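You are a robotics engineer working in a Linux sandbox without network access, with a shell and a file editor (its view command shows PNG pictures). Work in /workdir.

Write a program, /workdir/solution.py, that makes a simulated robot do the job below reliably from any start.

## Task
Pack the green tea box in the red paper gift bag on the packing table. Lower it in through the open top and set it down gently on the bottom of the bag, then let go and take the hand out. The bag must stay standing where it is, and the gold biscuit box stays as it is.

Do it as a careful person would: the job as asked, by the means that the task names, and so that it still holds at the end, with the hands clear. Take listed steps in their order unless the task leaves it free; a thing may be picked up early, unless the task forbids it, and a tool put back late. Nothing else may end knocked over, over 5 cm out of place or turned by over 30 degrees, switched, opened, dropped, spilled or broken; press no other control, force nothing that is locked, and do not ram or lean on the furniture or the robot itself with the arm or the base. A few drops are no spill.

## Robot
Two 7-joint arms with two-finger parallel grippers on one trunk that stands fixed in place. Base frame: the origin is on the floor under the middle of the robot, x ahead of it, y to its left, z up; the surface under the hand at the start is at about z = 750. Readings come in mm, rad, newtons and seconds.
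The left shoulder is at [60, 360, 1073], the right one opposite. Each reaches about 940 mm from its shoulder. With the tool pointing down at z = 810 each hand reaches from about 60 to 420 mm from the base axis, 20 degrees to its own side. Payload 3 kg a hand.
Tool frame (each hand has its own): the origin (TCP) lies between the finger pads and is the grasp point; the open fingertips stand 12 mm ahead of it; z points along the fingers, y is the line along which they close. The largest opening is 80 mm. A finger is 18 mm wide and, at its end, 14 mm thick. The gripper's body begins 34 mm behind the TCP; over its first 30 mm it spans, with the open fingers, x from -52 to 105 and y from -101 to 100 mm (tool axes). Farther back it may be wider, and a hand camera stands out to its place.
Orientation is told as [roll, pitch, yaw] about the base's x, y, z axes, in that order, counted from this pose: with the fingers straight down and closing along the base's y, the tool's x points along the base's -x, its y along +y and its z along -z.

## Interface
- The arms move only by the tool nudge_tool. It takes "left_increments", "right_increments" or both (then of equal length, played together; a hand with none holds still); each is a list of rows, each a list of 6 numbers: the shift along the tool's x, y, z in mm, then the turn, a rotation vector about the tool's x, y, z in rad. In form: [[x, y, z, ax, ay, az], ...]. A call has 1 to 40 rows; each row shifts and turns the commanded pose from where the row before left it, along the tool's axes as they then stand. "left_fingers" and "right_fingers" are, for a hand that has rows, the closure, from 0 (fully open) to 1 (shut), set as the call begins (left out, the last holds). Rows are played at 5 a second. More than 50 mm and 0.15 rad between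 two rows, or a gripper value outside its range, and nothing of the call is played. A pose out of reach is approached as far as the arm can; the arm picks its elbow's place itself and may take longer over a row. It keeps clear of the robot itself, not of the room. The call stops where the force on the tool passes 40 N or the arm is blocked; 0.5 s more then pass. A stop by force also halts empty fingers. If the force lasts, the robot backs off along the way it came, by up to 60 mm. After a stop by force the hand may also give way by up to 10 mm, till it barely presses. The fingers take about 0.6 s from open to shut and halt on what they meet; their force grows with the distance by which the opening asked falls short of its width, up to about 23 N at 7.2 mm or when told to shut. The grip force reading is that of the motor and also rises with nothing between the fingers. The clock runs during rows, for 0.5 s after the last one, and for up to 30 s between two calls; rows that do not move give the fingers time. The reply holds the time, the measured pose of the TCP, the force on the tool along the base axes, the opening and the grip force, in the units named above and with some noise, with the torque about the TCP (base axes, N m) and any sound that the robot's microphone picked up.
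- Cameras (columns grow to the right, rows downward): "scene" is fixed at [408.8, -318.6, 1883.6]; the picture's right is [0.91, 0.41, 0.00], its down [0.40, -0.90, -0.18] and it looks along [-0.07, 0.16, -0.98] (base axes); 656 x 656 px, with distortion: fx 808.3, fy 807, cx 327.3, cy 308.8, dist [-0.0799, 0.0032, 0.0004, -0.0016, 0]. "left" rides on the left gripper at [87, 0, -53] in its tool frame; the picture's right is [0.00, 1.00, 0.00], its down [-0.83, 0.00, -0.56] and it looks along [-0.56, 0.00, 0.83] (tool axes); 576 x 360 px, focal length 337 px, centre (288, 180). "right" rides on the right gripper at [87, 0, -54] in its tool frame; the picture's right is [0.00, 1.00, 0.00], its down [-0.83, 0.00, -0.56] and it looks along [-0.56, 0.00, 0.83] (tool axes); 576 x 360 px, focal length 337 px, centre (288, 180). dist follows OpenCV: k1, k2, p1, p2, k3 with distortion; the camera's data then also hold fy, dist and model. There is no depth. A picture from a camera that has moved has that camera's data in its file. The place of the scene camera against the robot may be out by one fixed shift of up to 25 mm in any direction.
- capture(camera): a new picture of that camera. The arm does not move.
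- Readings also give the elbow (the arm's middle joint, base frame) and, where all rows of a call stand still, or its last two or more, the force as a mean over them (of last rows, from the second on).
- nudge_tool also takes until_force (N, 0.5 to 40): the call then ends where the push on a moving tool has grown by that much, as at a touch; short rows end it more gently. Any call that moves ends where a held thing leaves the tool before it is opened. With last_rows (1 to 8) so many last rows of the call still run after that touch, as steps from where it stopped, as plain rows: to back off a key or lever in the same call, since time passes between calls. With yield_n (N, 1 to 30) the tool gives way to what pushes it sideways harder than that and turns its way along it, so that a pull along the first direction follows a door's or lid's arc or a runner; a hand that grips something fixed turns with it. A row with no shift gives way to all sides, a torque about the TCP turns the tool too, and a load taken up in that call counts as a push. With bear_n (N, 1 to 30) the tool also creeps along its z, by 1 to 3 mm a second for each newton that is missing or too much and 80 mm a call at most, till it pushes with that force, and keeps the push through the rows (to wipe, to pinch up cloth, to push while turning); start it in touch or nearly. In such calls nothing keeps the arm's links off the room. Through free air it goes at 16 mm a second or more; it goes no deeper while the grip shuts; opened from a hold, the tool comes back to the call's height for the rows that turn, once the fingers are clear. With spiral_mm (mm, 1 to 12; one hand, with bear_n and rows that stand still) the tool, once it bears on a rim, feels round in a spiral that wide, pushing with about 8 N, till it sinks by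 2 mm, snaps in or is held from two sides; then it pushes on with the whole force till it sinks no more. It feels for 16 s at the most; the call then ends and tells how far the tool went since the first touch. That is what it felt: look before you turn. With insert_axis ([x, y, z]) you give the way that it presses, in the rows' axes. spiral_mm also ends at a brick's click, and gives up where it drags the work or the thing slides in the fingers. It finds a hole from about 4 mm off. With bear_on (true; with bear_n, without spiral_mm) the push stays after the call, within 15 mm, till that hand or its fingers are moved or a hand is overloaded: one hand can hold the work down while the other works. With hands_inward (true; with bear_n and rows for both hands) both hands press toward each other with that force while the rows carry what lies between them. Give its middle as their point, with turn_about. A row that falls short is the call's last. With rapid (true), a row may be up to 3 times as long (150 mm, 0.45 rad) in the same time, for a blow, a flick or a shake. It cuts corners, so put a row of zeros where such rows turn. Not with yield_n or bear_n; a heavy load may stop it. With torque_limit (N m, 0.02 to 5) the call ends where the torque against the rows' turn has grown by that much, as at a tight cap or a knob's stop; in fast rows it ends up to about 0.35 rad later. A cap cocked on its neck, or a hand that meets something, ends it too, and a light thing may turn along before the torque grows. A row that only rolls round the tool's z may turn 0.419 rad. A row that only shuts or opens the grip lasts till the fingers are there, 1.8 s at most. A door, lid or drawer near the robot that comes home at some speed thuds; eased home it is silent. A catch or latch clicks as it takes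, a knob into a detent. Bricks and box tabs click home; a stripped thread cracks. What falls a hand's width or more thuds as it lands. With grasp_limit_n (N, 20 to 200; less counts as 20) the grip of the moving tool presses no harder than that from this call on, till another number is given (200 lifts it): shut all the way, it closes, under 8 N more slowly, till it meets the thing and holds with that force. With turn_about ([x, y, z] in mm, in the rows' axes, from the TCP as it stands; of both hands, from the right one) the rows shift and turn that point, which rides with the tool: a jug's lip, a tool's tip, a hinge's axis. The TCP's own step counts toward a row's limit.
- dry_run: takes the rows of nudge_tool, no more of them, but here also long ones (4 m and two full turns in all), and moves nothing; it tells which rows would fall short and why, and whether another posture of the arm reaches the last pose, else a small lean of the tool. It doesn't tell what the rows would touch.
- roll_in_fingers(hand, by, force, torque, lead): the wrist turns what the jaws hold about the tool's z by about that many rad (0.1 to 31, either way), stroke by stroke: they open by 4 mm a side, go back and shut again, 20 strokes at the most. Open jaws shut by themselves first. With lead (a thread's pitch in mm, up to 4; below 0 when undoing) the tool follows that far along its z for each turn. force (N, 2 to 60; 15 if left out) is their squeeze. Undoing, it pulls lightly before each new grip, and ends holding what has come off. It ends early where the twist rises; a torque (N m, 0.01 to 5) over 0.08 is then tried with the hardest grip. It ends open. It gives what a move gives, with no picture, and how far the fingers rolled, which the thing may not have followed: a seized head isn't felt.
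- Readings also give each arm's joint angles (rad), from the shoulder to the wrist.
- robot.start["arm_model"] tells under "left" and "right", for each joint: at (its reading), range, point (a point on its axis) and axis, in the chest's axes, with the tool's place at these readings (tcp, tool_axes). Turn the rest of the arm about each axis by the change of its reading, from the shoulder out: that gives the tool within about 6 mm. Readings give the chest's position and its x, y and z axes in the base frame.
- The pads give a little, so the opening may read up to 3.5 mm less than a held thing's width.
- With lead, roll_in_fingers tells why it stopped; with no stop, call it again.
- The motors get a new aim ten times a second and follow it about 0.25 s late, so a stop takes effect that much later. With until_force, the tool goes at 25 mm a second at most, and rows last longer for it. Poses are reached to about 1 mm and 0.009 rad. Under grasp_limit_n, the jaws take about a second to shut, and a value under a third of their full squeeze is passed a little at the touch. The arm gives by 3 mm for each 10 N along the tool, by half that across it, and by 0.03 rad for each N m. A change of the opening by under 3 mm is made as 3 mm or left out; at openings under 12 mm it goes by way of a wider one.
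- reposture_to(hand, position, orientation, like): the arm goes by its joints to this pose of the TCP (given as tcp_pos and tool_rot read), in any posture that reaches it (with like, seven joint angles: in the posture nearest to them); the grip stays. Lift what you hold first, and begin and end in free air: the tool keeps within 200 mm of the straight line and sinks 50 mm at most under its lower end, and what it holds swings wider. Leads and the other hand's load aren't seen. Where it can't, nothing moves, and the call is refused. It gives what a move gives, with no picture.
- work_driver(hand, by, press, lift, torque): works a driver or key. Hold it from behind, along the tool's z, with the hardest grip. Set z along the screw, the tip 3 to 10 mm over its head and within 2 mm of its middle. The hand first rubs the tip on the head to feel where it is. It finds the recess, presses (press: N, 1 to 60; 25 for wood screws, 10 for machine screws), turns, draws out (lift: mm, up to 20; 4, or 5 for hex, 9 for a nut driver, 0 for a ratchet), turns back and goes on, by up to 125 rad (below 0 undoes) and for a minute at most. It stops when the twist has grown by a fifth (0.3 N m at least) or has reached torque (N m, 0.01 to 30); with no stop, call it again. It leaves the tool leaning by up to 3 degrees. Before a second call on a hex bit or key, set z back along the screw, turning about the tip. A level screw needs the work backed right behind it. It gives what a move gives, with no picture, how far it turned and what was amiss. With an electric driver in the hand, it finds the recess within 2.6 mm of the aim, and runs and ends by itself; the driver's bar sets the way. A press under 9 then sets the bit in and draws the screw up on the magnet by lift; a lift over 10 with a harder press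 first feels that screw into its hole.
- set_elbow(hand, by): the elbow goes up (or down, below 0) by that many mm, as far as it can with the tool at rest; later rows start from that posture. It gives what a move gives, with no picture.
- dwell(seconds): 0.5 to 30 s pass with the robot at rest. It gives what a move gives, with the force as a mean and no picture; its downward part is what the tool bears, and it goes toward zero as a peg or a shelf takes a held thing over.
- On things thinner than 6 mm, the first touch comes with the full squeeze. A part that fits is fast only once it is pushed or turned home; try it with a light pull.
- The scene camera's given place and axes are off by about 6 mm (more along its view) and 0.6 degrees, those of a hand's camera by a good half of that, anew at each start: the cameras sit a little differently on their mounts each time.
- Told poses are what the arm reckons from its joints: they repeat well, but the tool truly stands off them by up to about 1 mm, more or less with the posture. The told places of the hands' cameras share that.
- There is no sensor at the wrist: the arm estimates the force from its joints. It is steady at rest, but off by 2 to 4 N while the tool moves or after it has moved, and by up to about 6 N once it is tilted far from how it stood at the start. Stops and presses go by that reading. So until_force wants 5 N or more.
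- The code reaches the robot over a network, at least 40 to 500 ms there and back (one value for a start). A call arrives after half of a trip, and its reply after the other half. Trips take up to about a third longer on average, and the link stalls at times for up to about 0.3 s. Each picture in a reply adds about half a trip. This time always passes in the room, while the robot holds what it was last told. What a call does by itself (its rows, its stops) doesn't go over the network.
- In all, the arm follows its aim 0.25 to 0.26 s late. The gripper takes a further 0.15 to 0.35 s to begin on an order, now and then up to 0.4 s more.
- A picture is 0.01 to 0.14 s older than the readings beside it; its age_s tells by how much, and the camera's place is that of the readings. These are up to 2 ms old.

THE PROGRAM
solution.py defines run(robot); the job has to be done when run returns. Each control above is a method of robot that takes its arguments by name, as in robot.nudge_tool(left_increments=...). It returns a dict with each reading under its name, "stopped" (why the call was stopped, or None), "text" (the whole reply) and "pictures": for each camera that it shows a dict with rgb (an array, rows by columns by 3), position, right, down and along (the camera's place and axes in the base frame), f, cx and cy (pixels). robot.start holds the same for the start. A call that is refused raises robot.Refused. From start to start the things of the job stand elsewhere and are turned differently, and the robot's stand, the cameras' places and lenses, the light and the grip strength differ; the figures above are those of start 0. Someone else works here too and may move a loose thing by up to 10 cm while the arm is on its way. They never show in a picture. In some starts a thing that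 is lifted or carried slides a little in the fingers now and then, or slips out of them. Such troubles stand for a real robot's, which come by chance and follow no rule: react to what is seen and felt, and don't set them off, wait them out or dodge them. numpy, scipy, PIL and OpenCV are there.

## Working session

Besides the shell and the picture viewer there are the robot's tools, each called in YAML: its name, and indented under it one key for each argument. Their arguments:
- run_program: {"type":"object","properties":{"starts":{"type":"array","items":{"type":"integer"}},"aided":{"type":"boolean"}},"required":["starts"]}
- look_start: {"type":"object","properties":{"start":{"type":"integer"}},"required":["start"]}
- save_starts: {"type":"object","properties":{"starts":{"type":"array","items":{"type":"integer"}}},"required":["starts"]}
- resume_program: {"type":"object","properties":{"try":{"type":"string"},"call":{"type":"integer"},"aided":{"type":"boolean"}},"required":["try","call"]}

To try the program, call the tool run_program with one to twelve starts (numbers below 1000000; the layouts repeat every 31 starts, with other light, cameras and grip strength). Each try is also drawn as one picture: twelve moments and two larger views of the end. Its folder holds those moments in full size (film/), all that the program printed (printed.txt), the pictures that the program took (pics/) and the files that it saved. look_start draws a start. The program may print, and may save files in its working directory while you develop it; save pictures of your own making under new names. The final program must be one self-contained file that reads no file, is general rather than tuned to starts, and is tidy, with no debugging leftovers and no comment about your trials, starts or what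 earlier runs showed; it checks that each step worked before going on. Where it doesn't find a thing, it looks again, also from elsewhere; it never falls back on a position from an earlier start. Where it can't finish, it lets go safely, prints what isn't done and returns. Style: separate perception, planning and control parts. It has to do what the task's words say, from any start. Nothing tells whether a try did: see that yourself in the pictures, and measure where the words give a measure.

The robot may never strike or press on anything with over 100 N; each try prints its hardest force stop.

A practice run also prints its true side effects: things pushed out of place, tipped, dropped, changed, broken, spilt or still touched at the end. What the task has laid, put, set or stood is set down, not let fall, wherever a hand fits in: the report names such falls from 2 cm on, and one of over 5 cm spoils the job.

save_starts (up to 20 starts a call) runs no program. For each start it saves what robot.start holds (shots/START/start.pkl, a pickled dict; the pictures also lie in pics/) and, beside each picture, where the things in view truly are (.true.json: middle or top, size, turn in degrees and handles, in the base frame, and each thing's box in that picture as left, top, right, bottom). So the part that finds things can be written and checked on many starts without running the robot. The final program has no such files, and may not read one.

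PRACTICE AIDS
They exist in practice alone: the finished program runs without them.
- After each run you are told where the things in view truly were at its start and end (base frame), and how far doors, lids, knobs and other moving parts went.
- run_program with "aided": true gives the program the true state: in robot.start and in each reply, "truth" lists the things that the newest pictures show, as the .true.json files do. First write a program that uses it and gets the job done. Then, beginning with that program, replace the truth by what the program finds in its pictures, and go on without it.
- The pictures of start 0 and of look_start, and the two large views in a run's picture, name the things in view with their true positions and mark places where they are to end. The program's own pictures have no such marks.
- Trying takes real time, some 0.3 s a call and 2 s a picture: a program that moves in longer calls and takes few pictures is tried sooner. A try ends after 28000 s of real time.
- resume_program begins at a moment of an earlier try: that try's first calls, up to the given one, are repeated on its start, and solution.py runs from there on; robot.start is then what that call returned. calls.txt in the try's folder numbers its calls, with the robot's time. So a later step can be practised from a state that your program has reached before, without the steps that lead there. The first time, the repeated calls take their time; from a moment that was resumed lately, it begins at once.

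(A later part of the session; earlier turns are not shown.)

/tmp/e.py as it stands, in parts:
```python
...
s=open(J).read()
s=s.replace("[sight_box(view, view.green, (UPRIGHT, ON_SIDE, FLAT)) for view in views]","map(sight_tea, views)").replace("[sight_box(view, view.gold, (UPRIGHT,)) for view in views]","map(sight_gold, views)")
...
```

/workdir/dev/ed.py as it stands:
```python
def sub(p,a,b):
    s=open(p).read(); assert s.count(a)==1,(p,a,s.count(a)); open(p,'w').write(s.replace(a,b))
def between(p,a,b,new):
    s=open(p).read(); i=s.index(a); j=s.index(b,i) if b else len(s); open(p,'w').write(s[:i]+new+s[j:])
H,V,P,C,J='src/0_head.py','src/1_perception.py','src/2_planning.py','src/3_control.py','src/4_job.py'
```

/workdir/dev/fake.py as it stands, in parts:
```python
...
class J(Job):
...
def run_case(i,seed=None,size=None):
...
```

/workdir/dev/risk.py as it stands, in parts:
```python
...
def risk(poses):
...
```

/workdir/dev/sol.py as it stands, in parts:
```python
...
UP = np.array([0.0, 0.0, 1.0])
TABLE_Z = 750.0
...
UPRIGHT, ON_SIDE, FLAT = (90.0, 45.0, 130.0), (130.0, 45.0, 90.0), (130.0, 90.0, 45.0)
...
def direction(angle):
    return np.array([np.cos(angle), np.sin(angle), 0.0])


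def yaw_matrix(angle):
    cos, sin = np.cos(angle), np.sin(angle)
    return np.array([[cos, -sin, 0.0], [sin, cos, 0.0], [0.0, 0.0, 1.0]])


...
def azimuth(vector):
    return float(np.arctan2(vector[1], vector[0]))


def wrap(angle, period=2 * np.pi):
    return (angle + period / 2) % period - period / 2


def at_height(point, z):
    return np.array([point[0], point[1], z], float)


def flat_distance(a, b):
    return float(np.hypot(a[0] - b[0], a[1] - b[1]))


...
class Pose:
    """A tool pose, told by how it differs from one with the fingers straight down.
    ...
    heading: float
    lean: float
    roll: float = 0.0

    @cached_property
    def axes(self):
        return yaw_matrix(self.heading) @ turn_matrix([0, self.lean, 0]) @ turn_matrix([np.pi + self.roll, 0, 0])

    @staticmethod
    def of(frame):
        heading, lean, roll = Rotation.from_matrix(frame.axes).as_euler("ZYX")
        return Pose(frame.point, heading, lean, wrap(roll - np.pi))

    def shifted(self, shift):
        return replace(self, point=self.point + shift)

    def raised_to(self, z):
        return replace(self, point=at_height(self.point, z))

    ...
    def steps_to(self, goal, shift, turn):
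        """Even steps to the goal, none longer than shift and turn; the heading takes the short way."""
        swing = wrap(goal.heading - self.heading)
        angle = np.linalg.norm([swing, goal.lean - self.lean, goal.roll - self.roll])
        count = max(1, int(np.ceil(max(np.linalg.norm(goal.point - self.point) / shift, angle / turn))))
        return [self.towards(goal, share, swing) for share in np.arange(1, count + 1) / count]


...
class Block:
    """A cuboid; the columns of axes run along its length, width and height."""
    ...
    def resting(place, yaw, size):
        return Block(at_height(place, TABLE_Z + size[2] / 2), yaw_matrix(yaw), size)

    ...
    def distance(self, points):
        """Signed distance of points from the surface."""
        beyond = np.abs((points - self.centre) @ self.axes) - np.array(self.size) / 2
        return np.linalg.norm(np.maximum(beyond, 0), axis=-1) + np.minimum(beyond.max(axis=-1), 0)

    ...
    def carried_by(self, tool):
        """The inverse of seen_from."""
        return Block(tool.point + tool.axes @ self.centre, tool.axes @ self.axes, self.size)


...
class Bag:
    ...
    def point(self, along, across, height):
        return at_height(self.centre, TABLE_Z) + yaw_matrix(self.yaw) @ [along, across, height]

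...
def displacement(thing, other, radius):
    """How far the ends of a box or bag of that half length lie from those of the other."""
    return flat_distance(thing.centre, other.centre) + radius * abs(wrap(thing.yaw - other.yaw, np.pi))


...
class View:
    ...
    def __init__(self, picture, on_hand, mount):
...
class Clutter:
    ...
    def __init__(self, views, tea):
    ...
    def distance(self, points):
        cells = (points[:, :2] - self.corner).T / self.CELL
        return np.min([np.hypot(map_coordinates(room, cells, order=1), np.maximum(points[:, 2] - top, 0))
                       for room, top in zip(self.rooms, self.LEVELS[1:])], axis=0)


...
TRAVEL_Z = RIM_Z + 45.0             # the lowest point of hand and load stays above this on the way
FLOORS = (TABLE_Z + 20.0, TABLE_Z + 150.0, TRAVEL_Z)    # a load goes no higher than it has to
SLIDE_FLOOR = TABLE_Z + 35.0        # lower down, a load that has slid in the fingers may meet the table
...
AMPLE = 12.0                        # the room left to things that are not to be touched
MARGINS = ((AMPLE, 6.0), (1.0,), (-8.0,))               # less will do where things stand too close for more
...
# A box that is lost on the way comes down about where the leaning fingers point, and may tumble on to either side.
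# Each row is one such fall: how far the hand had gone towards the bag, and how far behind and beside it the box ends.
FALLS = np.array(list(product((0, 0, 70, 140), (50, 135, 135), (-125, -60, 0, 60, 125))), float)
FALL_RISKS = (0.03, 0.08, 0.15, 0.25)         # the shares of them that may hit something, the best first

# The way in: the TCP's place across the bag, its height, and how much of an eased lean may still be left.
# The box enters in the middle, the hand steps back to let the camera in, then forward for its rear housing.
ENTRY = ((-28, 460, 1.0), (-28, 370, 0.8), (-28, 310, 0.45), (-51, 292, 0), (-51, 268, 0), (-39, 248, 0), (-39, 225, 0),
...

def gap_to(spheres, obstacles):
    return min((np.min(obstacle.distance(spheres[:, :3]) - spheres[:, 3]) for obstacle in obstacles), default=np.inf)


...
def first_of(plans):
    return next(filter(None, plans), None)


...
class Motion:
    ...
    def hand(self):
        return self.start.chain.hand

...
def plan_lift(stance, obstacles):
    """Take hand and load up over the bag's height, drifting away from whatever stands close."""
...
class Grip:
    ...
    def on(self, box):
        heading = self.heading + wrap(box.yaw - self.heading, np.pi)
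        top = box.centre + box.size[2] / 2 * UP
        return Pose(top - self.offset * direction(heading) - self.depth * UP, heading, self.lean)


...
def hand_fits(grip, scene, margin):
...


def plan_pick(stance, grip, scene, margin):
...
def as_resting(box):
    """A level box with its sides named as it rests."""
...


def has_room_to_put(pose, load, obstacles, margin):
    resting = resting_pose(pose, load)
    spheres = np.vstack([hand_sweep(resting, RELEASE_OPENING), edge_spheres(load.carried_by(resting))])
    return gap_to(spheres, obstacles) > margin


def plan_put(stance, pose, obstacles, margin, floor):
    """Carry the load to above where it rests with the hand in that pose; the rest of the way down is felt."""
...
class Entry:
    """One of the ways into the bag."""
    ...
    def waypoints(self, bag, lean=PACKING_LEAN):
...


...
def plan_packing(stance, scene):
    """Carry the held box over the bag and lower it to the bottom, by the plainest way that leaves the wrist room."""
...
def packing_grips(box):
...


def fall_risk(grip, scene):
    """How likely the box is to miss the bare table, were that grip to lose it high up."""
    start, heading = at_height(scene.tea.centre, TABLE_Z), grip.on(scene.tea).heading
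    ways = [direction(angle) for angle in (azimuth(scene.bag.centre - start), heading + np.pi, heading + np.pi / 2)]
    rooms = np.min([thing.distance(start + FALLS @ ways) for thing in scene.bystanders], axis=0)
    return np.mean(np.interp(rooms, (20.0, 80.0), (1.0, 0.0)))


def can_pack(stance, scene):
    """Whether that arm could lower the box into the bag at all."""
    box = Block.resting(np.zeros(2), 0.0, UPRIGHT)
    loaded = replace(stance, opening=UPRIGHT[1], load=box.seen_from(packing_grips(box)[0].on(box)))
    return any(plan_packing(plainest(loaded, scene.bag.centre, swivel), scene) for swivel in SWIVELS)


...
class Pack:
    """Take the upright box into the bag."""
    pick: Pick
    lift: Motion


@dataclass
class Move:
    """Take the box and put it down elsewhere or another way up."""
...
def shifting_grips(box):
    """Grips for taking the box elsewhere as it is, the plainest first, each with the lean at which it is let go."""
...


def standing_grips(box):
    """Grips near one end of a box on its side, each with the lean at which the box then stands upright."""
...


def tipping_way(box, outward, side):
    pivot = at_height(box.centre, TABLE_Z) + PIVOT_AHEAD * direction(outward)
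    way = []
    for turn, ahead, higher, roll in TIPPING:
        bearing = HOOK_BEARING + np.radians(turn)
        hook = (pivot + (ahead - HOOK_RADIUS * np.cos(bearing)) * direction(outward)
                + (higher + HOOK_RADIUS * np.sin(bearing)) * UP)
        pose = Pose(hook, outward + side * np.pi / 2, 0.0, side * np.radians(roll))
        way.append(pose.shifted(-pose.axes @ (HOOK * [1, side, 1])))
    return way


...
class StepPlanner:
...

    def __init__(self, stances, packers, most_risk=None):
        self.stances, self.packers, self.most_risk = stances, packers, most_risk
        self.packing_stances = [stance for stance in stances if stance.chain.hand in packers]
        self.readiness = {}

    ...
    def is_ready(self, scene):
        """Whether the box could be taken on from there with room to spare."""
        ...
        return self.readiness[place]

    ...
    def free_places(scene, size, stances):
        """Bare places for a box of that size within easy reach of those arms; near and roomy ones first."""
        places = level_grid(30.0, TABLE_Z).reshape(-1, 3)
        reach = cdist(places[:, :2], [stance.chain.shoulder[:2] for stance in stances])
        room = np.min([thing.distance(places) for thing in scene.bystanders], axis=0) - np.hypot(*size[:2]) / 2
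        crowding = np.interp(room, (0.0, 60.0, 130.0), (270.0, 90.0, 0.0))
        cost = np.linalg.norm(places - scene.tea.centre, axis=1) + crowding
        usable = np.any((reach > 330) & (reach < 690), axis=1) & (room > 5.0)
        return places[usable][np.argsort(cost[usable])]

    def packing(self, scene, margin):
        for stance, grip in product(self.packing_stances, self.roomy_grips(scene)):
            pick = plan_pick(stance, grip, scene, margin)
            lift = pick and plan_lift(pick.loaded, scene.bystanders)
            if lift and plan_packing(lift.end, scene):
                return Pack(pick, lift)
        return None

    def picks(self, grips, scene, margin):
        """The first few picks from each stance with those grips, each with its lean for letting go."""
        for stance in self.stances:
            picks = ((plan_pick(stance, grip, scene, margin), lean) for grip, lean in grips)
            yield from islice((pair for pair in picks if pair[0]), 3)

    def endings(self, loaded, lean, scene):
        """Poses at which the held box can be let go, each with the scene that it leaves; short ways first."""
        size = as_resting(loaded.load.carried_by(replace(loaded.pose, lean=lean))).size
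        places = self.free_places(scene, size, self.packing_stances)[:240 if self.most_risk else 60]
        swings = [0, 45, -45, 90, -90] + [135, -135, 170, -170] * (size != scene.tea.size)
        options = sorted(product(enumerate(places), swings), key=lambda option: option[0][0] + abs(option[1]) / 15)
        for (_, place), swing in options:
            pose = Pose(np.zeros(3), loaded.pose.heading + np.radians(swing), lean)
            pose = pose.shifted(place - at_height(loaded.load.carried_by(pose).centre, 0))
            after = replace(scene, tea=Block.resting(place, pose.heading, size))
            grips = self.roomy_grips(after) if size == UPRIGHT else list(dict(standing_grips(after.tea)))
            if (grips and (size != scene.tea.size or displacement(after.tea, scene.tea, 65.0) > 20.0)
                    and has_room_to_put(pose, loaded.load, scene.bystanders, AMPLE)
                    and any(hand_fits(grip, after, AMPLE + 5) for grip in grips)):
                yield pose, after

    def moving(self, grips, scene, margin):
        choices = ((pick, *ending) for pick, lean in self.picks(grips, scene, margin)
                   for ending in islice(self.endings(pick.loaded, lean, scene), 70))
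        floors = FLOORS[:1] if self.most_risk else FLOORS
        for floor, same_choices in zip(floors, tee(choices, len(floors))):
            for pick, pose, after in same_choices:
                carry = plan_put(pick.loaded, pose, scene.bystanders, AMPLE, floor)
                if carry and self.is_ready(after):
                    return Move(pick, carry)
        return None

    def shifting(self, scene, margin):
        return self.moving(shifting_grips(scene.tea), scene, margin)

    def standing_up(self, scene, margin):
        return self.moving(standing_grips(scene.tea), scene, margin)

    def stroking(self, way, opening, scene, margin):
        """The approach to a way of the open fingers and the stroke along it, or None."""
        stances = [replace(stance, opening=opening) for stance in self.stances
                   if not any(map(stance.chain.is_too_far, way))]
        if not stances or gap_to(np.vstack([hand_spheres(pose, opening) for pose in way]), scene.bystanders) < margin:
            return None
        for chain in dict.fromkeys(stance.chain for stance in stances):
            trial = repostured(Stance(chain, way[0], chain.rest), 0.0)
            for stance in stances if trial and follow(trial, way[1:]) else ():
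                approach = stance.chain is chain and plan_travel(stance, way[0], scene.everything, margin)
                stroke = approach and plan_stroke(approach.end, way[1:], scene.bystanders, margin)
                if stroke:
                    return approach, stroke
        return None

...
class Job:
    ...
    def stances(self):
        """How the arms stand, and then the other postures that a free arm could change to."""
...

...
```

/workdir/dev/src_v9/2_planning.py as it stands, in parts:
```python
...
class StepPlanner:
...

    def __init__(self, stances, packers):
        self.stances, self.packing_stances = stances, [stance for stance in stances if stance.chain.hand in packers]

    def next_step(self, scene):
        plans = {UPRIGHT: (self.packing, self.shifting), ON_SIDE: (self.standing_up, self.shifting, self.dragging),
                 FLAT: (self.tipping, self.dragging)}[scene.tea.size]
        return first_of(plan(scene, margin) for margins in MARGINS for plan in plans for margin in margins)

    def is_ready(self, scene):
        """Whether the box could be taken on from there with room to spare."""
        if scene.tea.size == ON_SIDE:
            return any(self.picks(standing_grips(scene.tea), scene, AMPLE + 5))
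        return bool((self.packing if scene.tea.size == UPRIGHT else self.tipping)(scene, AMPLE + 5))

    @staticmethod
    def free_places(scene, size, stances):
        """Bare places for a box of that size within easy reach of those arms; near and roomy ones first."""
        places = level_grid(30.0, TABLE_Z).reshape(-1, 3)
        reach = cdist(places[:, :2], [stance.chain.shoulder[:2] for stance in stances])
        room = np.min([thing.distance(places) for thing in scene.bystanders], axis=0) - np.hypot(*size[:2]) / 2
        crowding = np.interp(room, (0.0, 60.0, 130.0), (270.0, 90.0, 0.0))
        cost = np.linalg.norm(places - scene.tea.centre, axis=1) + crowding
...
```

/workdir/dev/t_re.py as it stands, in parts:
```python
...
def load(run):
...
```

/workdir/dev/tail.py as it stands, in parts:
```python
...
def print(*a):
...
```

```bash
cd /workdir && cat > dev/t_dbg.py <<'E'
import sys; sys.path.insert(0,'dev')
from risk import *
import cProfile,pstats
ch=J.choose_step
def choose(s):
    pr=cProfile.Profile(); pr.enable(); st=ch(s); pr.disable()
    if isinstance(st,Move): pstats.Stats(pr).sort_stats('cumtime').print_stats(22)
    print(type(st).__name__,[(round(np.degrees(wrap(g.heading))),round(fall_risk(g,s.scene),2)) for g in packing_grips(s.scene.tea)[:2]])
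    if isinstance(st,Pack):
        for stn in s.stances():
            for g in packing_grips(s.scene.tea):
                pick=plan_pick(stn,g,s.scene,AMPLE); lift=pick and plan_lift(pick.loaded,s.scene.bystanders)
                print(stn.chain.hand,round(np.degrees(wrap(g.heading))),bool(pick),bool(lift),bool(lift and plan_packing(lift.end,s.scene)))
    return st
J.choose_step=choose
run_case(int(sys.argv[1]))
E
export OMP_NUM_THREADS=1; python3 dev/t_dbg.py 9 | cut -c1-160
```

```text
         114164528 function calls (114149937 primitive calls) in 133.956 seconds

   Ordered by: cumulative time
   List reduced from 279 to 22 due to restriction <22>

   ncalls  tottime  percall  cumtime  percall filename:lineno(function)
        1    0.000    0.000  135.105  135.105 /workdir/dev/fake.py:69(choose_step)
        1    0.000    0.000  135.104  135.104 /workdir/dev/sol.py:1750(choose_step)
        1    0.000    0.000  134.842  134.842 /workdir/dev/sol.py:1174(next_step)
        1    0.000    0.000  134.842  134.842 /workdir/dev/sol.py:699(first_of)
        1    0.000    0.000  134.842  134.842 {built-in method builtins.next}
       20    0.000    0.000  134.842    6.742 /workdir/dev/sol.py:1185(<genexpr>)
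        9    0.001    0.000  134.360   14.929 /workdir/dev/sol.py:1253(shifting)
        9    0.012    0.001  134.352   14.928 /workdir/dev/sol.py:1242(moving)
     1018    0.020    0.000  100.979    0.099 /workdir/dev/sol.py:1243(<genexpr>)
     1202    0.942    0.001   94.339    0.078 /workdir/dev/sol.py:1226(endings)
   105612    0.528    0.000   85.527    0.001 /workdir/dev/sol.py:1187(roomy_grips)
   422448    8.257    0.000   83.236    0.000 /workdir/dev/sol.py:1064(fall_risk)
   448667    9.545    0.000   39.281    0.000 /workdir/dev/sol.py:596(distance)
     1331    0.241    0.000   38.688    0.029 /workdir/dev/sol.py:856(plan_travel)
     1009    0.032    0.000   33.181    0.033 /workdir/dev/sol.py:1009(plan_put)
   983824   11.027    0.000   22.904    0.000 /workdir/dev/sol.py:152(distance)
     4128    0.431    0.000   20.386    0.005 /workdir/dev/sol.py:826(follow)
    61169    2.155    0.000   17.469    0.000 /workdir/dev/sol.py:746(track)
     2852    0.214    0.000   15.783    0.006 /workdir/dev/sol.py:814(keeps_clear)


Move [(-45, np.float64(0.75)), (135, np.float64(0.48))]
Pack [(-45, np.float64(0.68)), (135, np.float64(0.62))]
right -45 True True True
right 135 False False False
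right -45 True True True
right 135 False False False
left -45 True True False
left 135 True True False
left -45 True True False
left 135 True True False
right -45 True True True
right 135 True True True
right -45 True True True
right 135 True True True
right -45 True True True
right 135 True True True
right -45 True True True
right 135 True True True
right -45 True True True
right 135 True True True
right -45 True True True
right 135 True True True
left -45 True True False
left 135 False False False
left -45 True True False
left 135 False False False
left -45 True True False
left 135 False False False
left -45 True True False
left 135 False False False
left -45 False False False
left 135 True True False
left -45 False False False
left 135 True True False
 9 [638. 140.] y-45 h130: Move r ln0 o0 w70 g87 135s | (up20 d77) | Pack r ln22 o28 w70 g27 0s | OK 139s
```

```bash
cd /workdir && python3 - <<'E'
import sys; sys.path.insert(0,'dev')
from ed import *
sub(P,"""FALL_RISKS = (0.03, 0.08, 0.15, 0.25)         # the shares of them that may hit something, the best first
""","""RISK_PER_MM, RISK_OF_SHIFTING = 1e-4, 0.02    # what it costs to shift the box to a place with more room to fall
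""")
sub(P,"""def gap_to(spheres, obstacles):""","""def room_at(points, obstacles):
    return np.min([obstacle.distance(points) for obstacle in obstacles], axis=0)


def gap_to(spheres, obstacles):""")
between(P,"def fall_risk(","def can_pack(",'''def fall_risk(place, heading, scene):
    """How likely the box is to miss the bare table, were it taken from that place at that heading and lost high up."""
    start = at_height(place, TABLE_Z)
    ways = [direction(angle) for angle in (azimuth(scene.bag.centre - start), heading + np.pi, heading + np.pi / 2)]
    return np.mean(np.interp(room_at(start + FALLS @ ways, scene.bystanders), (20.0, 80.0), (1.0, 0.0)))


''')
sub(P,'''def has_room_to_put(''','''def pose_to_put(load, place, heading, lean):
    """A pose that has the load's middle over that place."""
    pose = Pose(np.zeros(3), heading, lean)
    return pose.shifted(at_height(place - load.carried_by(pose).centre, TABLE_Z))


def has_room_to_put(''')
sub(P,'''    pick: Pick
    lift: Motion
''','''    pick: Pick
    lift: Motion
    risk: float
''')
between(P,"    def __init__(self, stances, packers, most_risk=None):","    @staticmethod\n    def free_places",'''    def __init__(self, stances, packers):
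        self.stances = stances
        self.packing_stances = [stance for stance in stances if stance.chain.hand in packers]
        self.onward_steps = {}

    def next_step(self, scene, wary):
        """If wary, an upright box is also shifted just to give it more room to fall."""
        plans = {FLAT: [self.tipping, self.dragging],
                 ON_SIDE: [self.standing_up_in_safety, self.standing_up, self.shifting, self.dragging],
                 UPRIGHT: [self.shifting_to_safety] * wary + [self.packing, self.shifting]}[scene.tea.size]
        return first_of(plan(scene, margin) for margins in MARGINS for plan in plans for margin in margins)

    def onward(self, scene):
        """The step that would take the box on from there with room to spare, or None."""
        place = (*scene.tea.centre.round(), round(wrap(scene.tea.yaw, np.pi), 2))
        if place not in self.onward_steps:
            plan = {FLAT: self.tipping, ON_SIDE: self.standing_up, UPRIGHT: self.packing}[scene.tea.size]
            self.onward_steps[place] = plan(scene, AMPLE + 5)
        return self.onward_steps[place]

''')
sub(P,"room = np.min([thing.distance(places) for thing in scene.bystanders], axis=0) - np.hypot(*size[:2]) / 2","room = room_at(places, scene.bystanders) - np.hypot(*size[:2]) / 2")
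between(P,"    def packing(self, scene, margin):","    def picks(",'''    def packing(self, scene, margin):
        """The way into the bag with the safest grip, the fingers wide open if they can be."""
        grips = packing_grips(scene.tea)
        risks = {grip: fall_risk(scene.tea.centre, grip.heading, scene) for grip in grips}
        for grip, stance in product(sorted(grips, key=risks.get), self.packing_stances):
            pick = plan_pick(stance, grip, scene, margin)
            lift = pick and plan_lift(pick.loaded, scene.bystanders)
            if lift and plan_packing(lift.end, scene):
                return Pack(pick, lift, risks[grip])
        return None

''')
between(P,"    def endings(","    def stroking(",'''    def endings(self, loaded, lean, scene):
        """Poses at which the held box can be let go, each with the scene that it leaves; short ways first."""
        size = as_resting(loaded.load.carried_by(replace(loaded.pose, lean=lean))).size
        places = self.free_places(scene, size, self.packing_stances)[:60]
        swings = [0, 45, -45, 90, -90] + [135, -135, 170, -170] * (size != scene.tea.size)
        options = sorted(product(enumerate(places), swings), key=lambda option: option[0][0] + abs(option[1]) / 15)
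        for (_, place), swing in options:
            pose = pose_to_put(loaded.load, place, loaded.pose.heading + np.radians(swing), lean)
            after = replace(scene, tea=Block.resting(place, pose.heading, size))
            grips = packing_grips(after.tea) if size == UPRIGHT else dict(standing_grips(after.tea))
            if ((size != scene.tea.size or displacement(after.tea, scene.tea, 65.0) > 20.0)
                    and has_room_to_put(pose, loaded.load, scene.bystanders, AMPLE)
                    and any(hand_fits(grip, after, AMPLE + 5) for grip in grips)):
                yield pose, after

    def moving(self, grips, scene, margin):
        choices = ((pick, *ending) for pick, lean in self.picks(grips, scene, margin)
                   for ending in islice(self.endings(pick.loaded, lean, scene), 70))
        for floor, same_choices in zip(FLOORS, tee(choices, len(FLOORS))):
            for pick, pose, after in same_choices:
                carry = plan_put(pick.loaded, pose, scene.bystanders, AMPLE, floor)
                if carry and self.onward(after):
                    return Move(pick, carry)
        return None

    def safer_places(self, scene, most_risk):
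        """The upright box at places in a free line from where it is, to be packed at less risk; the best first."""
        places = self.free_places(scene, UPRIGHT, self.packing_stances)
        lines = np.linspace(at_height(scene.tea.centre, TABLE_Z), places, 15) + (FLOORS[0] - TABLE_Z) * UP
        rooms = room_at(lines.reshape(-1, 3), scene.bystanders).reshape(lines.shape[:2])
        places = places[rooms.min(axis=0) > np.minimum(rooms[0] - 5.0, 35.0)]
        headings = scene.tea.yaw + np.radians(np.arange(0, 360, 30))
        risks = {Block.resting(place, heading, UPRIGHT): fall_risk(place, heading, scene)
                 for place, heading in product(places, headings)}
        costs = {box: risk + RISK_PER_MM * displacement(box, scene.tea, 65.0) for box, risk in risks.items()}
        for box in sorted((box for box in costs if costs[box] < most_risk), key=costs.get)[:400]:
            pack = self.onward(replace(scene, tea=box))
            if pack and pack.risk < costs[box]:
                yield box

    def moving_to_safety(self, grips, scene, margin, most_risk):
        picks = list(self.picks(grips, scene, margin))
        for box in islice(self.safer_places(scene, most_risk), 40) if picks else ():
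            for (pick, lean), flip in product(picks, (0.0, np.pi)[:1 + (scene.tea.size != UPRIGHT)]):
                heading = pick.loaded.pose.heading + wrap(box.yaw - pick.loaded.pose.heading, np.pi) + flip
                pose = pose_to_put(pick.loaded.load, box.centre, heading, lean)
                carry = plan_put(pick.loaded, pose, scene.bystanders, AMPLE, FLOORS[0])
                if carry:
                    return Move(pick, carry)
        return None

    def shifting(self, scene, margin):
        return self.moving(shifting_grips(scene.tea), scene, margin)

    def shifting_to_safety(self, scene, margin):
        pack = self.packing(scene, margin)
        most_risk = pack.risk - RISK_OF_SHIFTING if pack else np.inf
        return self.moving_to_safety(shifting_grips(scene.tea), scene, margin, most_risk)

    def standing_up(self, scene, margin):
        return self.moving(standing_grips(scene.tea), scene, margin)

    def standing_up_in_safety(self, scene, margin):
        return self.moving_to_safety(standing_grips(scene.tea), scene, margin, np.inf)

''')
s=open(P).read().replace('self.is_ready(','self.onward('); open(P,'w').write(s)
E
cat > dev/b.sh <<'E'
#!/bin/bash
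cd /workdir; cat src/[0-9]_*.py > dev/sol.py
E
cat > dev/r2.sh <<'E'
#!/bin/bash
cd /workdir; export OMP_NUM_THREADS=1 OPENBLAS_NUM_THREADS=1
timeout 570 python3 dev/risk.py 0-16 > /tmp/a.txt 2>&1 &
timeout 570 python3 dev/risk.py 16-31 > /tmp/b.txt 2>&1; wait
cat /tmp/a.txt /tmp/b.txt | sed 's/ h130//; s/Pack \(.\) ln22 o28/Pack \1/' | cut -c1-200
E
bash dev/b.sh; bash dev/r2.sh
```

```text
 0 [333. -70.] y-90: Move r ln0 o0 w70 g43 1s | (up20 d230) | Pack r w70 g92 0s | at [-100.  500.] hd0 [ 5.  2.  2.  0. 10.] R10 | OK 2s
 1 [813. 361.] y45: rep0.6 | Pack l w70 g39 2s | at [-180.  280.] hd-90 [17. 10. 10.  0.  9.] R21 | OK 2s
 2 [ 479. -167.] y-75: Move l ln0 o-35 w70 g20 2s | (up20 d251) | Pack r w70 g87 0s | at [140. 400.] hd-135 [2. 2. 0. 0. 0.] R3 | OK 3s
 3 [629. 339.] y38: Move l ln0 o0 w70 g36 4s | (up20 d74) | Pack l w70 g41 0s | at [200. 410.] hd-22 [ 0. 31.  5.  0.  0.] R16 | OK 5s
 4 [454. -18.] y-41: Move r ln0 o0 w70 g35 1s | (up20 d30) | Pack r w70 g55 0s | at [-70. 350.] hd-11 [ 0. 10. 12.  5.  0.] R8 | OK 2s
 5 [559. 332.] y30: Move l ln0 o18 w70 g21 2s | (up20 d145) | Pack l w70 g76 0s | at [200. 410.] hd-180 [5. 0. 2. 0. 0.] R3 | rep0.5 | OK 3s
 6 [746.  35.] y-29: Move r ln-20 o0 w70 g32 1s | (up20 d204) | Pack r w70 g94 0s | at [ 50. 440.] hd-179 [14.  2.  0.  0.  0.] R11 | OK 2s
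 7 [378. 330.] y-90: Move l ln-35 o0 w70 g37 4s | (up20 d241) | Pack l w70 g77 0s | at [-100.  520.] hd-0 [0. 0. 0. 0. 8.] R4 | rep0.3 | OK 5s
 8 [397. -20.] y-90: Move r ln0 o0 w70 g44 1s | (up20 d87) | Pack r w70 g23 0s | at [-70. 360.] hd0 [2. 7. 2. 5. 0.] R8 | OK 2s
 9 [638. 140.] y-45: Move r ln0 o0 w70 g87 4s | (up20 d141) | Pack r w70 g46 0s | at [ 50. 430.] hd15 [ 0. 71. 10.  0.  0.] R36 | OK 4s
10 [731. 359.] y-70: Pack l w70 g17 6s | at [231. 309.] hd110 [ 5.  0. 19.  5.  0.] R6 | OK 7s
11 [ 453. -154.] y70: Move r ln-35 o18 w70 g15 2s | (up20 d81) | Pack r w70 g42 0s | at [-70. 340.] hd10 [ 0.  0. 19.  5.  0.] R3 | OK 2s
12 [470. -90.] y86: Move r ln-20 o18 w54 g1 4s | (up20 d114) | Pack r w70 g44 0s | at [-100.  380.] hd-4 [0. 2. 7. 5. 1.] R4 | OK 5s
13 [634.  85.] y37: Pack r w70 g36 1s | at [134. 385.] hd-143 [24.  2.  2.  0.  0.] R18 | OK 2s
14 [480.  -5.] y32: Move r ln0 o0 w70 g40 1s | (up20 d160) | Pack r w70 g24 0s | at [140. 350.] hd-118 [10.  7.  5.  0.  0.] R10 | OK 2s
15 [582.  55.] y-56: Move r ln0 o0 w70 g101 1s | (up20 d162) | Pack r w70 g60 0s | at [-70. 350.] hd4 [ 0.  2. 12.  5.  0.] R4 | OK 2s
[5. 9. 7. 2. 2.] 10
16 [584. 335.] y15: Move l ln0 o18 w70 g13 1s | (up20 d156) | Pack l w70 g82 0s | at [230. 440.] hd-165 [12.  0.  2.  0.  0.] R8 | OK 2s
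17 [589. -96.] y69: Move r ln-20 o18 w70 g13 2s | (up20 d169) | Pack r w70 g60 0s | at [-70. 350.] hd9 [ 0.  0. 17.  5.  0.] R3 | OK 3s
18 [567.  50.] y-25: Move r ln0 o0 w70 g53 1s | (up20 d72) | Pack r w70 g88 0s | at [ 50. 420.] hd-175 [19.  5.  0.  0.  0.] R16 | OK 2s
19 [493. 326.] y-70: Move l ln-20 o18 w70 g22 1s | (up20 d242) | Pack l w70 g26 0s | at [200. 370.] hd-130 [29.  0.  2.  0.  0.] R20 | OK 2s
20 [ 319. -120.] y-90: Move r ln0 o0 w70 g40 1s | (up20 d282) | Pack r w70 g57 0s | at [-100.  550.] hd0 [ 2.  0.  0.  0. 10.] R7 | OK 2s
21 [566. 319.] y16: Move l ln0 o0 w70 g60 1s | (up20 d210) | Pack l w70 g91 0s | at [230. 500.] hd-164 [14.  0.  0.  0.  0.] R10 | OK 2s
22 [632.   4.] y43: Pack r w70 g28 1s | at [132. 354.] hd-137 [2. 2. 5. 0. 0.] R3 | OK 2s
23 [591. 124.] y88: Move r ln0 o0 w70 g61 1s | (up20 d36) | Pack r w70 g44 0s | at [ 80. 440.] hd-152 [21. 14.  0.  0.  0.] R22 | OK 2s
24 [515. 140.] y67: Move l ln20 o0 w54 g9 1s | (up20 d131) | Pack l w70 g44 0s | at [-70. 340.] hd7 [ 0.  0. 10.  5.  0.] R3 | OK 2s
25 [356. 330.] y-90: Move l ln-50 o18 w70 g45 6s | (up20 d230) | Pack l w70 g77 0s | at [-100.  520.] hd0 [ 0.  0.  2.  0. 11.] R6 | rep0.2 | OK 7s
26 [331. -70.] y-90: Move r ln0 o0 w70 g31 1s | (up20 d259) | Pack r w70 g70 0s | at [-100.  530.] hd-0 [2. 2. 0. 0. 7.] R6 | OK 2s
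27 [ 314. -120.] y-90: Move r ln0 o0 w70 g45 1s | (up20 d283) | Pack r w70 g57 0s | at [-100.  550.] hd0 [ 2.  0.  0.  0. 10.] R7 | OK 2s
28 [538. 642.] y-83: Move l ln0 o0 w70 g34 1s | (up20 d133) | Pack l w70 g55 0s | at [170. 410.] hd-173 [2. 0. 5. 0. 0.] R2 | rep2.5 | OK 2s
29 [593. -32.] y65: Move r ln0 o0 w70 g25 1s | (up20 d57) | Pack r w70 g30 0s | at [140. 350.] hd-145 [12.  2.  5.  0.  0.] R10 | OK 2s
30 [524. -60.] y-26: Move r ln0 o-35 w70 g13 2s | (up20 d106) | Pack r w70 g60 0s | at [-70. 350.] hd4 [ 0.  2. 12.  5.  0.] R4 | OK 3s
[8. 2. 4. 1. 3.] 8
```

```bash
cd /workdir && python3 - <<'E'
import sys; sys.path.insert(0,'dev')
from ed import *
between(P,"# Each row is one such fall","RISK_PER_MM",'''FALL_SPOTS = np.array(list(product((-25, -110, -110), (-125, -60, 0, 60, 125), (0,))), float)   # ahead of the TCP, aside
FALL_WAYS = (0.0, 0.0, 70.0, 140.0)           # how far the hand may have gone towards the bag by then
''')
between(P,"def fall_risk(","def can_pack(",'''def fall_risk(way, scene):
    """How likely the box is to miss the bare table, were it lost high up on that way of the hand."""
    gone = np.array([flat_distance(pose.point, way[0].point) for pose in way])
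    poses = (way[np.argmin(np.abs(gone - distance))] for distance in FALL_WAYS)
    spots = np.vstack([at_height(pose.point, TABLE_Z) + FALL_SPOTS @ yaw_matrix(pose.heading).T for pose in poses])
    return np.mean(np.interp(room_at(spots, scene.bystanders), (20.0, 80.0), (1.0, 0.0)))


def rough_fall_risk(box, scene):
    """The risk on the straight way to the bag, with the camera over the end to which the box's yaw points."""
    pose, over_bag = packing_grips(box)[0].on(box), Entry(1, 0.0, 0.0).waypoints(scene.bag)[0]
    return fall_risk([pose] + pose.steps_to(over_bag.raised_to(pose.point[2]), 50.0, np.pi), scene)


''')
between(P,"    def packing(self, scene, margin):","    def picks(",'''    def packing_with(self, grips, scene, margin):
        for stance, grip in product(self.packing_stances, grips):
            pick = plan_pick(stance, grip, scene, margin)
            lift = pick and plan_lift(pick.loaded, scene.bystanders)
            packing = lift and plan_packing(lift.end, scene)
            if packing:
                return Pack(pick, lift, fall_risk([passing.pose for passing in packing.carry.stances], scene))
        return None

    def packing(self, scene, margin):
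        """Take the box by that one of its upper corners which leaves it more room to fall."""
        grips = packing_grips(scene.tea)
        packs = (self.packing_with(grips[corner::2], scene, margin) for corner in (0, 1))
        return min(filter(None, packs), key=lambda pack: pack.risk, default=None)

''')
between(P,"        headings = scene.tea.yaw + np.radians(np.arange(0, 360, 30))","    def moving_to_safety",'''        yaws = scene.tea.yaw + np.radians(np.arange(0, 360, 30))
        boxes = [Block.resting(place, yaw, UPRIGHT) for place, yaw in product(places, yaws)]
        efforts = {box: RISK_PER_MM * displacement(box, scene.tea, 65.0) for box in boxes}
        rough = {box: efforts[box] + rough_fall_risk(box, scene) for box in boxes}
        likely = sorted((box for box in boxes if rough[box] < most_risk), key=rough.get)[:400]
        packs = ((box, self.onward(replace(scene, tea=box))) for box in likely)
        costs = dict(islice(((box, efforts[box] + pack.risk) for box, pack in packs if pack), 40))
        return sorted((box for box in costs if costs[box] < most_risk), key=costs.get)

''')
sub(P,"for box in islice(self.safer_places(scene, most_risk), 40) if picks else ():","for box in self.safer_places(scene, most_risk) if picks else ():")
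E
bash dev/b.sh; bash dev/r2.sh
```

```text
 0 [333. -70.] y-90: Move r ln0 o0 w70 g43 13s | (up20 d230) | Pack r w70 g92 0s | at [-100.  500.] hd0 [ 5.  2.  2.  0. 10.] R10 | OK 14s
 1 [813. 361.] y45: rep0.6 | Pack l w70 g39 2s | at [-180.  280.] hd-90 [17. 10. 10.  0.  9.] R21 | OK 2s
 2 [ 479. -167.] y-75: Move l ln0 o-35 w70 g20 10s | (up20 d233) | Pack r w70 g61 0s | at [140. 370.] hd-135 [2. 2. 2. 0. 0.] R3 | OK 11s
 3 [629. 339.] y38: Move l ln0 o0 w70 g36 12s | (up20 d103) | Pack l w70 g28 0s | at [230. 410.] hd-22 [ 2. 12.  7.  0.  0.] R8 | OK 13s
 4 [454. -18.] y-41: Move r ln0 o0 w70 g35 12s | (up20 d30) | Pack r w70 g55 0s | at [-70. 350.] hd-11 [ 0. 10. 12.  5.  0.] R8 | OK 13s
 5 [559. 332.] y30: Move l ln0 o18 w70 g21 10s | (up20 d181) | Pack l w70 g89 0s | at [230. 440.] hd-150 [2. 0. 2. 0. 0.] R2 | OK 11s
 6 [746.  35.] y-29: Move r ln-20 o0 w70 g32 8s | (up20 d214) | Pack r w70 g84 0s | at [ 50. 470.] hd151 [5. 5. 0. 0. 0.] R6 | OK 9s
 7 [378. 330.] y-90: Move l ln-35 o0 w70 g37 17s | (up20 d93) | Pack l w70 g35 1s | at [-100.  370.] hd0 [0. 0. 2. 5. 2.] R3 | OK 18s
 8 [397. -20.] y-90: Move r ln0 o0 w70 g44 9s | (up20 d87) | Pack r w70 g23 0s | at [-70. 360.] hd0 [2. 7. 2. 5. 0.] R8 | OK 10s
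 9 [638. 140.] y-45: Move r ln0 o0 w70 g87 10s | (up20 d101) | Pack r w70 g43 0s | at [ 50. 490.] hd45 [ 7. 67. 12.  0.  0.] R39 | OK 11s
10 [731. 359.] y-70: Pack l w70 g17 5s | at [231. 309.] hd110 [ 5.  0. 19.  5.  0.] R6 | OK 5s
11 [ 453. -154.] y70: Move r ln-35 o18 w70 g15 9s | (up20 d81) | Pack r w70 g42 0s | at [-70. 340.] hd10 [ 0.  0. 19.  5.  0.] R3 | OK 10s
12 [470. -90.] y86: Move r ln-20 o18 w54 g1 12s | (up20 d89) | Pack r w70 g25 0s | at [-100.  350.] hd-4 [ 0.  0. 10.  5.  1.] R3 | OK 13s
13 [634.  85.] y37: Pack r w70 g36 1s | at [134. 385.] hd-143 [24.  2.  2.  0.  0.] R18 | OK 2s
14 [480.  -5.] y32: Move r ln0 o0 w70 g40 8s | (up20 d160) | Pack r w70 g27 0s | at [140. 350.] hd-148 [7. 2. 5. 0. 0.] R6 | OK 9s
15 [582.  55.] y-56: Move r ln0 o0 w70 g101 9s | (up20 d162) | Pack r w70 g60 0s | at [-70. 350.] hd4 [ 0.  2. 12.  5.  0.] R4 | OK 10s
[5. 8. 7. 2. 1.] 9
16 [584. 335.] y15: Move l ln0 o18 w70 g13 9s | (up20 d139) | Pack l w70 g67 0s | at [230. 410.] hd-105 [14.  0.  2.  0.  0.] R10 | OK 10s
17 [589. -96.] y69: Move r ln-20 o18 w70 g13 11s | (up20 d169) | Pack r w70 g60 0s | at [-70. 350.] hd9 [ 0.  0. 17.  5.  0.] R3 | OK 12s
18 [567.  50.] y-25: Move r ln0 o0 w70 g53 10s | (up20 d137) | Pack r w70 g68 0s | at [-70. 360.] hd5 [ 0.  2. 14.  5.  0.] R4 | OK 11s
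19 [493. 326.] y-70: Move l ln-35 o0 w70 g39 10s | (up20 d267) | Pack l w70 g40 0s | at [230. 400.] hd-70 [14.  2.  0.  0.  0.] R11 | OK 11s
20 [ 319. -120.] y-90: Move r ln0 o0 w70 g40 11s | (up20 d340) | Pack r w70 g46 0s | at [-100.  610.] hd0 [2. 5. 0. 0. 2.] R5 | OK 11s
21 [566. 319.] y16: Move l ln0 o0 w70 g60 10s | (up20 d152) | Pack l w70 g22 1s | at [200. 440.] hd-74 [10.  7.  0.  0.  0.] R10 | rep0.6 | OK 11s
22 [632.   4.] y43: Pack r w70 g28 2s | at [132. 354.] hd-137 [2. 2. 5. 0. 0.] R3 | OK 2s
23 [591. 124.] y88: Move r ln0 o0 w70 g61 8s | (up20 d36) | Pack r w70 g36 0s | at [ 80. 440.] hd178 [36.  2.  0.  0.  0.] R26 | OK 9s
24 [515. 140.] y67: Move l ln20 o0 w54 g9 10s | (up20 d131) | Pack l w70 g44 0s | at [-70. 340.] hd7 [ 0.  0. 10.  5.  0.] R3 | OK 11s
25 [356. 330.] y-90: Move l ln-50 o18 w70 g45 19s | (up20 d95) | Pack l w70 g30 1s | at [-100.  370.] hd0 [0. 0. 2. 5. 2.] R3 | OK 20s
26 [331. -70.] y-90: Move r ln0 o0 w70 g31 12s | (up20 d231) | Pack r w70 g83 0s | at [-100.  500.] hd0 [ 5.  2.  2.  0. 10.] R10 | OK 13s
27 [ 314. -120.] y-90: Move r ln0 o0 w70 g45 11s | (up20 d341) | Pack r w70 g46 0s | at [-100.  610.] hd0 [2. 5. 0. 0. 2.] R5 | OK 12s
28 [538. 642.] y-83: Move l ln0 o0 w70 g37 9s | (up20 d133) | Pack l w70 g18 0s | at [170. 380.] hd-113 [2. 0. 2. 0. 0.] R2 | OK 10s
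29 [593. -32.] y65: Move r ln0 o0 w70 g25 7s | (up20 d57) | Pack r w70 g58 0s | at [140. 350.] hd155 [5. 0. 5. 5. 0.] R6 | OK 8s
30 [524. -60.] y-26: Move r ln0 o-35 w70 g13 10s | (up20 d106) | Pack r w70 g60 0s | at [-70. 350.] hd4 [ 0.  2. 12.  5.  0.] R4 | OK 11s
[6. 2. 5. 2. 1.] 7
```

```bash
cd /workdir && python3 - <<'E'
import sys; sys.path.insert(0,'dev')
from ed import *
sub(P,"FLOORS = (TABLE_Z + 20.0, TABLE_Z + 150.0, TRAVEL_Z)    # a load goes no higher than it has to","FLOORS = (TABLE_Z + 20.0, TABLE_Z + 50.0, TABLE_Z + 150.0, TRAVEL_Z)    # a load goes no higher than it has to")
between(P,"RISK_PER_MM, RISK_OF_SHIFTING","\n# The way in",'''
# What it costs, in terms of that risk, to shift the box first: as such, for each mm, and over something low.
SHIFT_COST, SHIFT_COST_PER_MM, HOP_COST = 0.02, 1e-4, 0.05
''')
sub(P,"pack.risk - RISK_OF_SHIFTING if","pack.risk - SHIFT_COST if")
sub(P,'''def tipping_way(''','''def is_in_free_line(places, scene, floor):
    """For each place, whether the box could go straight there from where it is, just above that floor."""
    half_width = UPRIGHT[1] / 2
    lines = np.linspace(at_height(scene.tea.centre, TABLE_Z), places, 15) + (floor + half_width - TABLE_Z) * UP
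    rooms = room_at(lines.reshape(-1, 3), scene.bystanders).reshape(lines.shape[:2])
    return rooms.min(axis=0) > np.minimum(rooms[0] - 5.0, half_width + AMPLE)


def tipping_way(''')
between(P,"    def safer_places(","    def shifting(",'''    def safer_places(self, scene, most_risk):
        """The upright box at places from which packing costs less than that risk, the shift included; the best first."""
        places = self.free_places(scene, UPRIGHT, self.packing_stances)
        places = places[is_in_free_line(places, scene, FLOORS[1])]
        hops = HOP_COST * ~is_in_free_line(places, scene, FLOORS[0])
        yaws = scene.tea.yaw + np.radians(np.arange(0, 360, 30))
        efforts = {Block.resting(place, yaw, UPRIGHT): hop + SHIFT_COST_PER_MM * flat_distance(place, scene.tea.centre)
                   for (place, hop), yaw in product(zip(places, hops), yaws)}
        rough = {box: effort + rough_fall_risk(box, scene) for box, effort in efforts.items()}
        likely = sorted((box for box in rough if rough[box] < most_risk), key=rough.get)[:400]
        packs = ((box, self.onward(replace(scene, tea=box))) for box in likely)
        costs = dict(islice(((box, efforts[box] + pack.risk) for box, pack in packs if pack), 40))
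        return sorted((box for box in costs if costs[box] < most_risk), key=costs.get)

    def moving_to_safety(self, grips, scene, margin, most_risk):
        picks = list(self.picks(grips, scene, margin))
        flips = (0.0,) if scene.tea.size == UPRIGHT else (0.0, np.pi)
        for box in self.safer_places(scene, most_risk) if picks else ():
            for floor, (pick, lean), flip in product(FLOORS[:2], picks, flips):
                heading = pick.loaded.pose.heading + wrap(box.yaw - pick.loaded.pose.heading, np.pi) + flip
                pose = pose_to_put(pick.loaded.load, box.centre, heading, lean)
                carry = plan_put(pick.loaded, pose, scene.bystanders, AMPLE, floor)
                if carry:
                    return Move(pick, carry)
        return None

''')
E
bash dev/b.sh; bash dev/r2.sh
```

```text
 0 [333. -70.] y-90: Move r ln0 o0 w70 g43 11s | (up20 d230) | Pack r w70 g92 0s | at [-100.  500.] hd0 [ 5.  2.  2.  0. 10.] R10 | OK 12s
 1 [813. 361.] y45: rep0.6 | Pack l w70 g39 2s | at [-180.  280.] hd-90 [17. 10. 10.  0.  9.] R21 | OK 2s
 2 [ 479. -167.] y-75: Move l ln0 o-35 w70 g20 10s | (up20 d245) | Pack r w70 g28 0s | at [170. 340.] hd-135 [10.  2.  5.  0.  0.] R8 | OK 11s
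 3 [629. 339.] y38: Move l ln0 o0 w70 g36 12s | (up20 d103) | Pack l w70 g28 0s | at [230. 410.] hd-22 [ 2. 12.  7.  0.  0.] R8 | OK 13s
 4 [454. -18.] y-41: Move r ln0 o0 w70 g35 11s | (up20 d30) | Pack r w70 g55 0s | at [-70. 350.] hd-11 [ 0. 10. 12.  5.  0.] R8 | OK 11s
 5 [559. 332.] y30: Move l ln0 o18 w70 g21 10s | (up20 d173) | Pack l w70 g71 0s | at [230. 410.] hd-150 [2. 0. 5. 0. 0.] R2 | OK 11s
 6 [746.  35.] y-29: Move r ln-20 o0 w70 g32 8s | (up20 d214) | Pack r w70 g84 0s | at [ 50. 470.] hd151 [5. 5. 0. 0. 0.] R6 | OK 9s
 7 [378. 330.] y-90: Move l ln-35 o0 w70 g37 16s | (up20 d93) | Pack l w70 g35 1s | at [-100.  370.] hd0 [0. 0. 2. 5. 2.] R3 | OK 17s
 8 [397. -20.] y-90: Move r ln0 o0 w70 g44 9s | (up20 d87) | Pack r w70 g23 0s | at [-70. 360.] hd0 [2. 7. 2. 5. 0.] R8 | OK 10s
 9 [638. 140.] y-45: Move r ln0 o0 w70 g87 12s | (up50 d396) | Pack r w70 g46 0s | at [-220.  370.] hd-165 [ 0. 45.  2.  0.  0.] R23 | OK 13s
10 [731. 359.] y-70: Pack l w70 g17 6s | at [231. 309.] hd110 [ 5.  0. 19.  5.  0.] R6 | OK 6s
11 [ 453. -154.] y70: Move r ln-35 o18 w70 g15 9s | (up20 d81) | Pack r w70 g42 0s | at [-70. 340.] hd10 [ 0.  0. 19.  5.  0.] R3 | OK 10s
12 [470. -90.] y86: Move r ln-20 o18 w54 g1 12s | (up20 d89) | Pack r w70 g25 0s | at [-100.  350.] hd-4 [ 0.  0. 10.  5.  1.] R3 | OK 13s
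13 [634.  85.] y37: Pack r w70 g36 2s | at [134. 385.] hd-143 [24.  2.  2.  0.  0.] R18 | OK 2s
14 [480.  -5.] y32: Move r ln0 o0 w70 g40 8s | (up20 d160) | Pack r w70 g27 0s | at [140. 350.] hd-148 [7. 2. 5. 0. 0.] R6 | OK 9s
15 [582.  55.] y-56: Move r ln0 o0 w70 g101 9s | (up20 d162) | Pack r w70 g60 0s | at [-70. 350.] hd4 [ 0.  2. 12.  5.  0.] R4 | OK 9s
[5. 6. 7. 2. 1.] 9
16 [584. 335.] y15: Move l ln0 o18 w70 g13 8s | (up20 d139) | Pack l w70 g67 0s | at [230. 410.] hd-105 [14.  0.  2.  0.  0.] R10 | OK 9s
17 [589. -96.] y69: Move r ln-20 o18 w70 g13 11s | (up20 d169) | Pack r w70 g60 0s | at [-70. 350.] hd9 [ 0.  0. 17.  5.  0.] R3 | OK 12s
18 [567.  50.] y-25: Move r ln0 o0 w70 g53 9s | (up20 d137) | Pack r w70 g68 0s | at [-70. 360.] hd5 [ 0.  2. 14.  5.  0.] R4 | OK 10s
19 [493. 326.] y-70: Move l ln-35 o0 w70 g39 9s | (up20 d267) | Pack l w70 g40 0s | at [230. 400.] hd-70 [14.  2.  0.  0.  0.] R11 | OK 10s
20 [ 319. -120.] y-90: Move r ln0 o0 w70 g40 10s | (up20 d340) | Pack r w70 g46 0s | at [-100.  610.] hd0 [2. 5. 0. 0. 2.] R5 | OK 11s
21 [566. 319.] y16: Move l ln0 o0 w70 g60 9s | (up20 d152) | Pack l w70 g22 1s | at [200. 440.] hd-74 [10.  7.  0.  0.  0.] R10 | rep0.6 | OK 11s
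22 [632.   4.] y43: Pack r w70 g28 2s | at [132. 354.] hd-137 [2. 2. 5. 0. 0.] R3 | OK 2s
23 [591. 124.] y88: Move r ln0 o0 w70 g61 10s | (up50 d223) | Pack r w70 g46 0s | at [-100.  590.] hd-2 [0. 5. 0. 0. 2.] R3 | OK 11s
24 [515. 140.] y67: Move l ln20 o0 w54 g9 10s | (up20 d131) | Pack l w70 g44 0s | at [-70. 340.] hd7 [ 0.  0. 10.  5.  0.] R3 | OK 10s
25 [356. 330.] y-90: Move l ln-50 o18 w70 g45 19s | (up20 d95) | Pack l w70 g30 1s | at [-100.  370.] hd0 [0. 0. 2. 5. 2.] R3 | OK 20s
26 [331. -70.] y-90: Move r ln0 o0 w70 g31 12s | (up20 d231) | Pack r w70 g83 0s | at [-100.  500.] hd0 [ 5.  2.  2.  0. 10.] R10 | OK 13s
27 [ 314. -120.] y-90: Move r ln0 o0 w70 g45 10s | (up20 d341) | Pack r w70 g46 0s | at [-100.  610.] hd0 [2. 5. 0. 0. 2.] R5 | OK 11s
28 [538. 642.] y-83: Move l ln0 o0 w70 g37 9s | (up20 d133) | Pack l w70 g38 0s | at [170. 410.] hd-113 [0. 0. 2. 0. 0.] R0 | OK 10s
29 [593. -32.] y65: Move r ln0 o0 w70 g25 7s | (up20 d57) | Pack r w70 g58 0s | at [140. 350.] hd155 [5. 0. 5. 5. 0.] R6 | OK 8s
30 [524. -60.] y-26: Move r ln0 o-35 w70 g13 10s | (up20 d106) | Pack r w70 g60 0s | at [-70. 350.] hd4 [ 0.  2. 12.  5.  0.] R4 | OK 10s
[4. 2. 5. 2. 1.] 5
```

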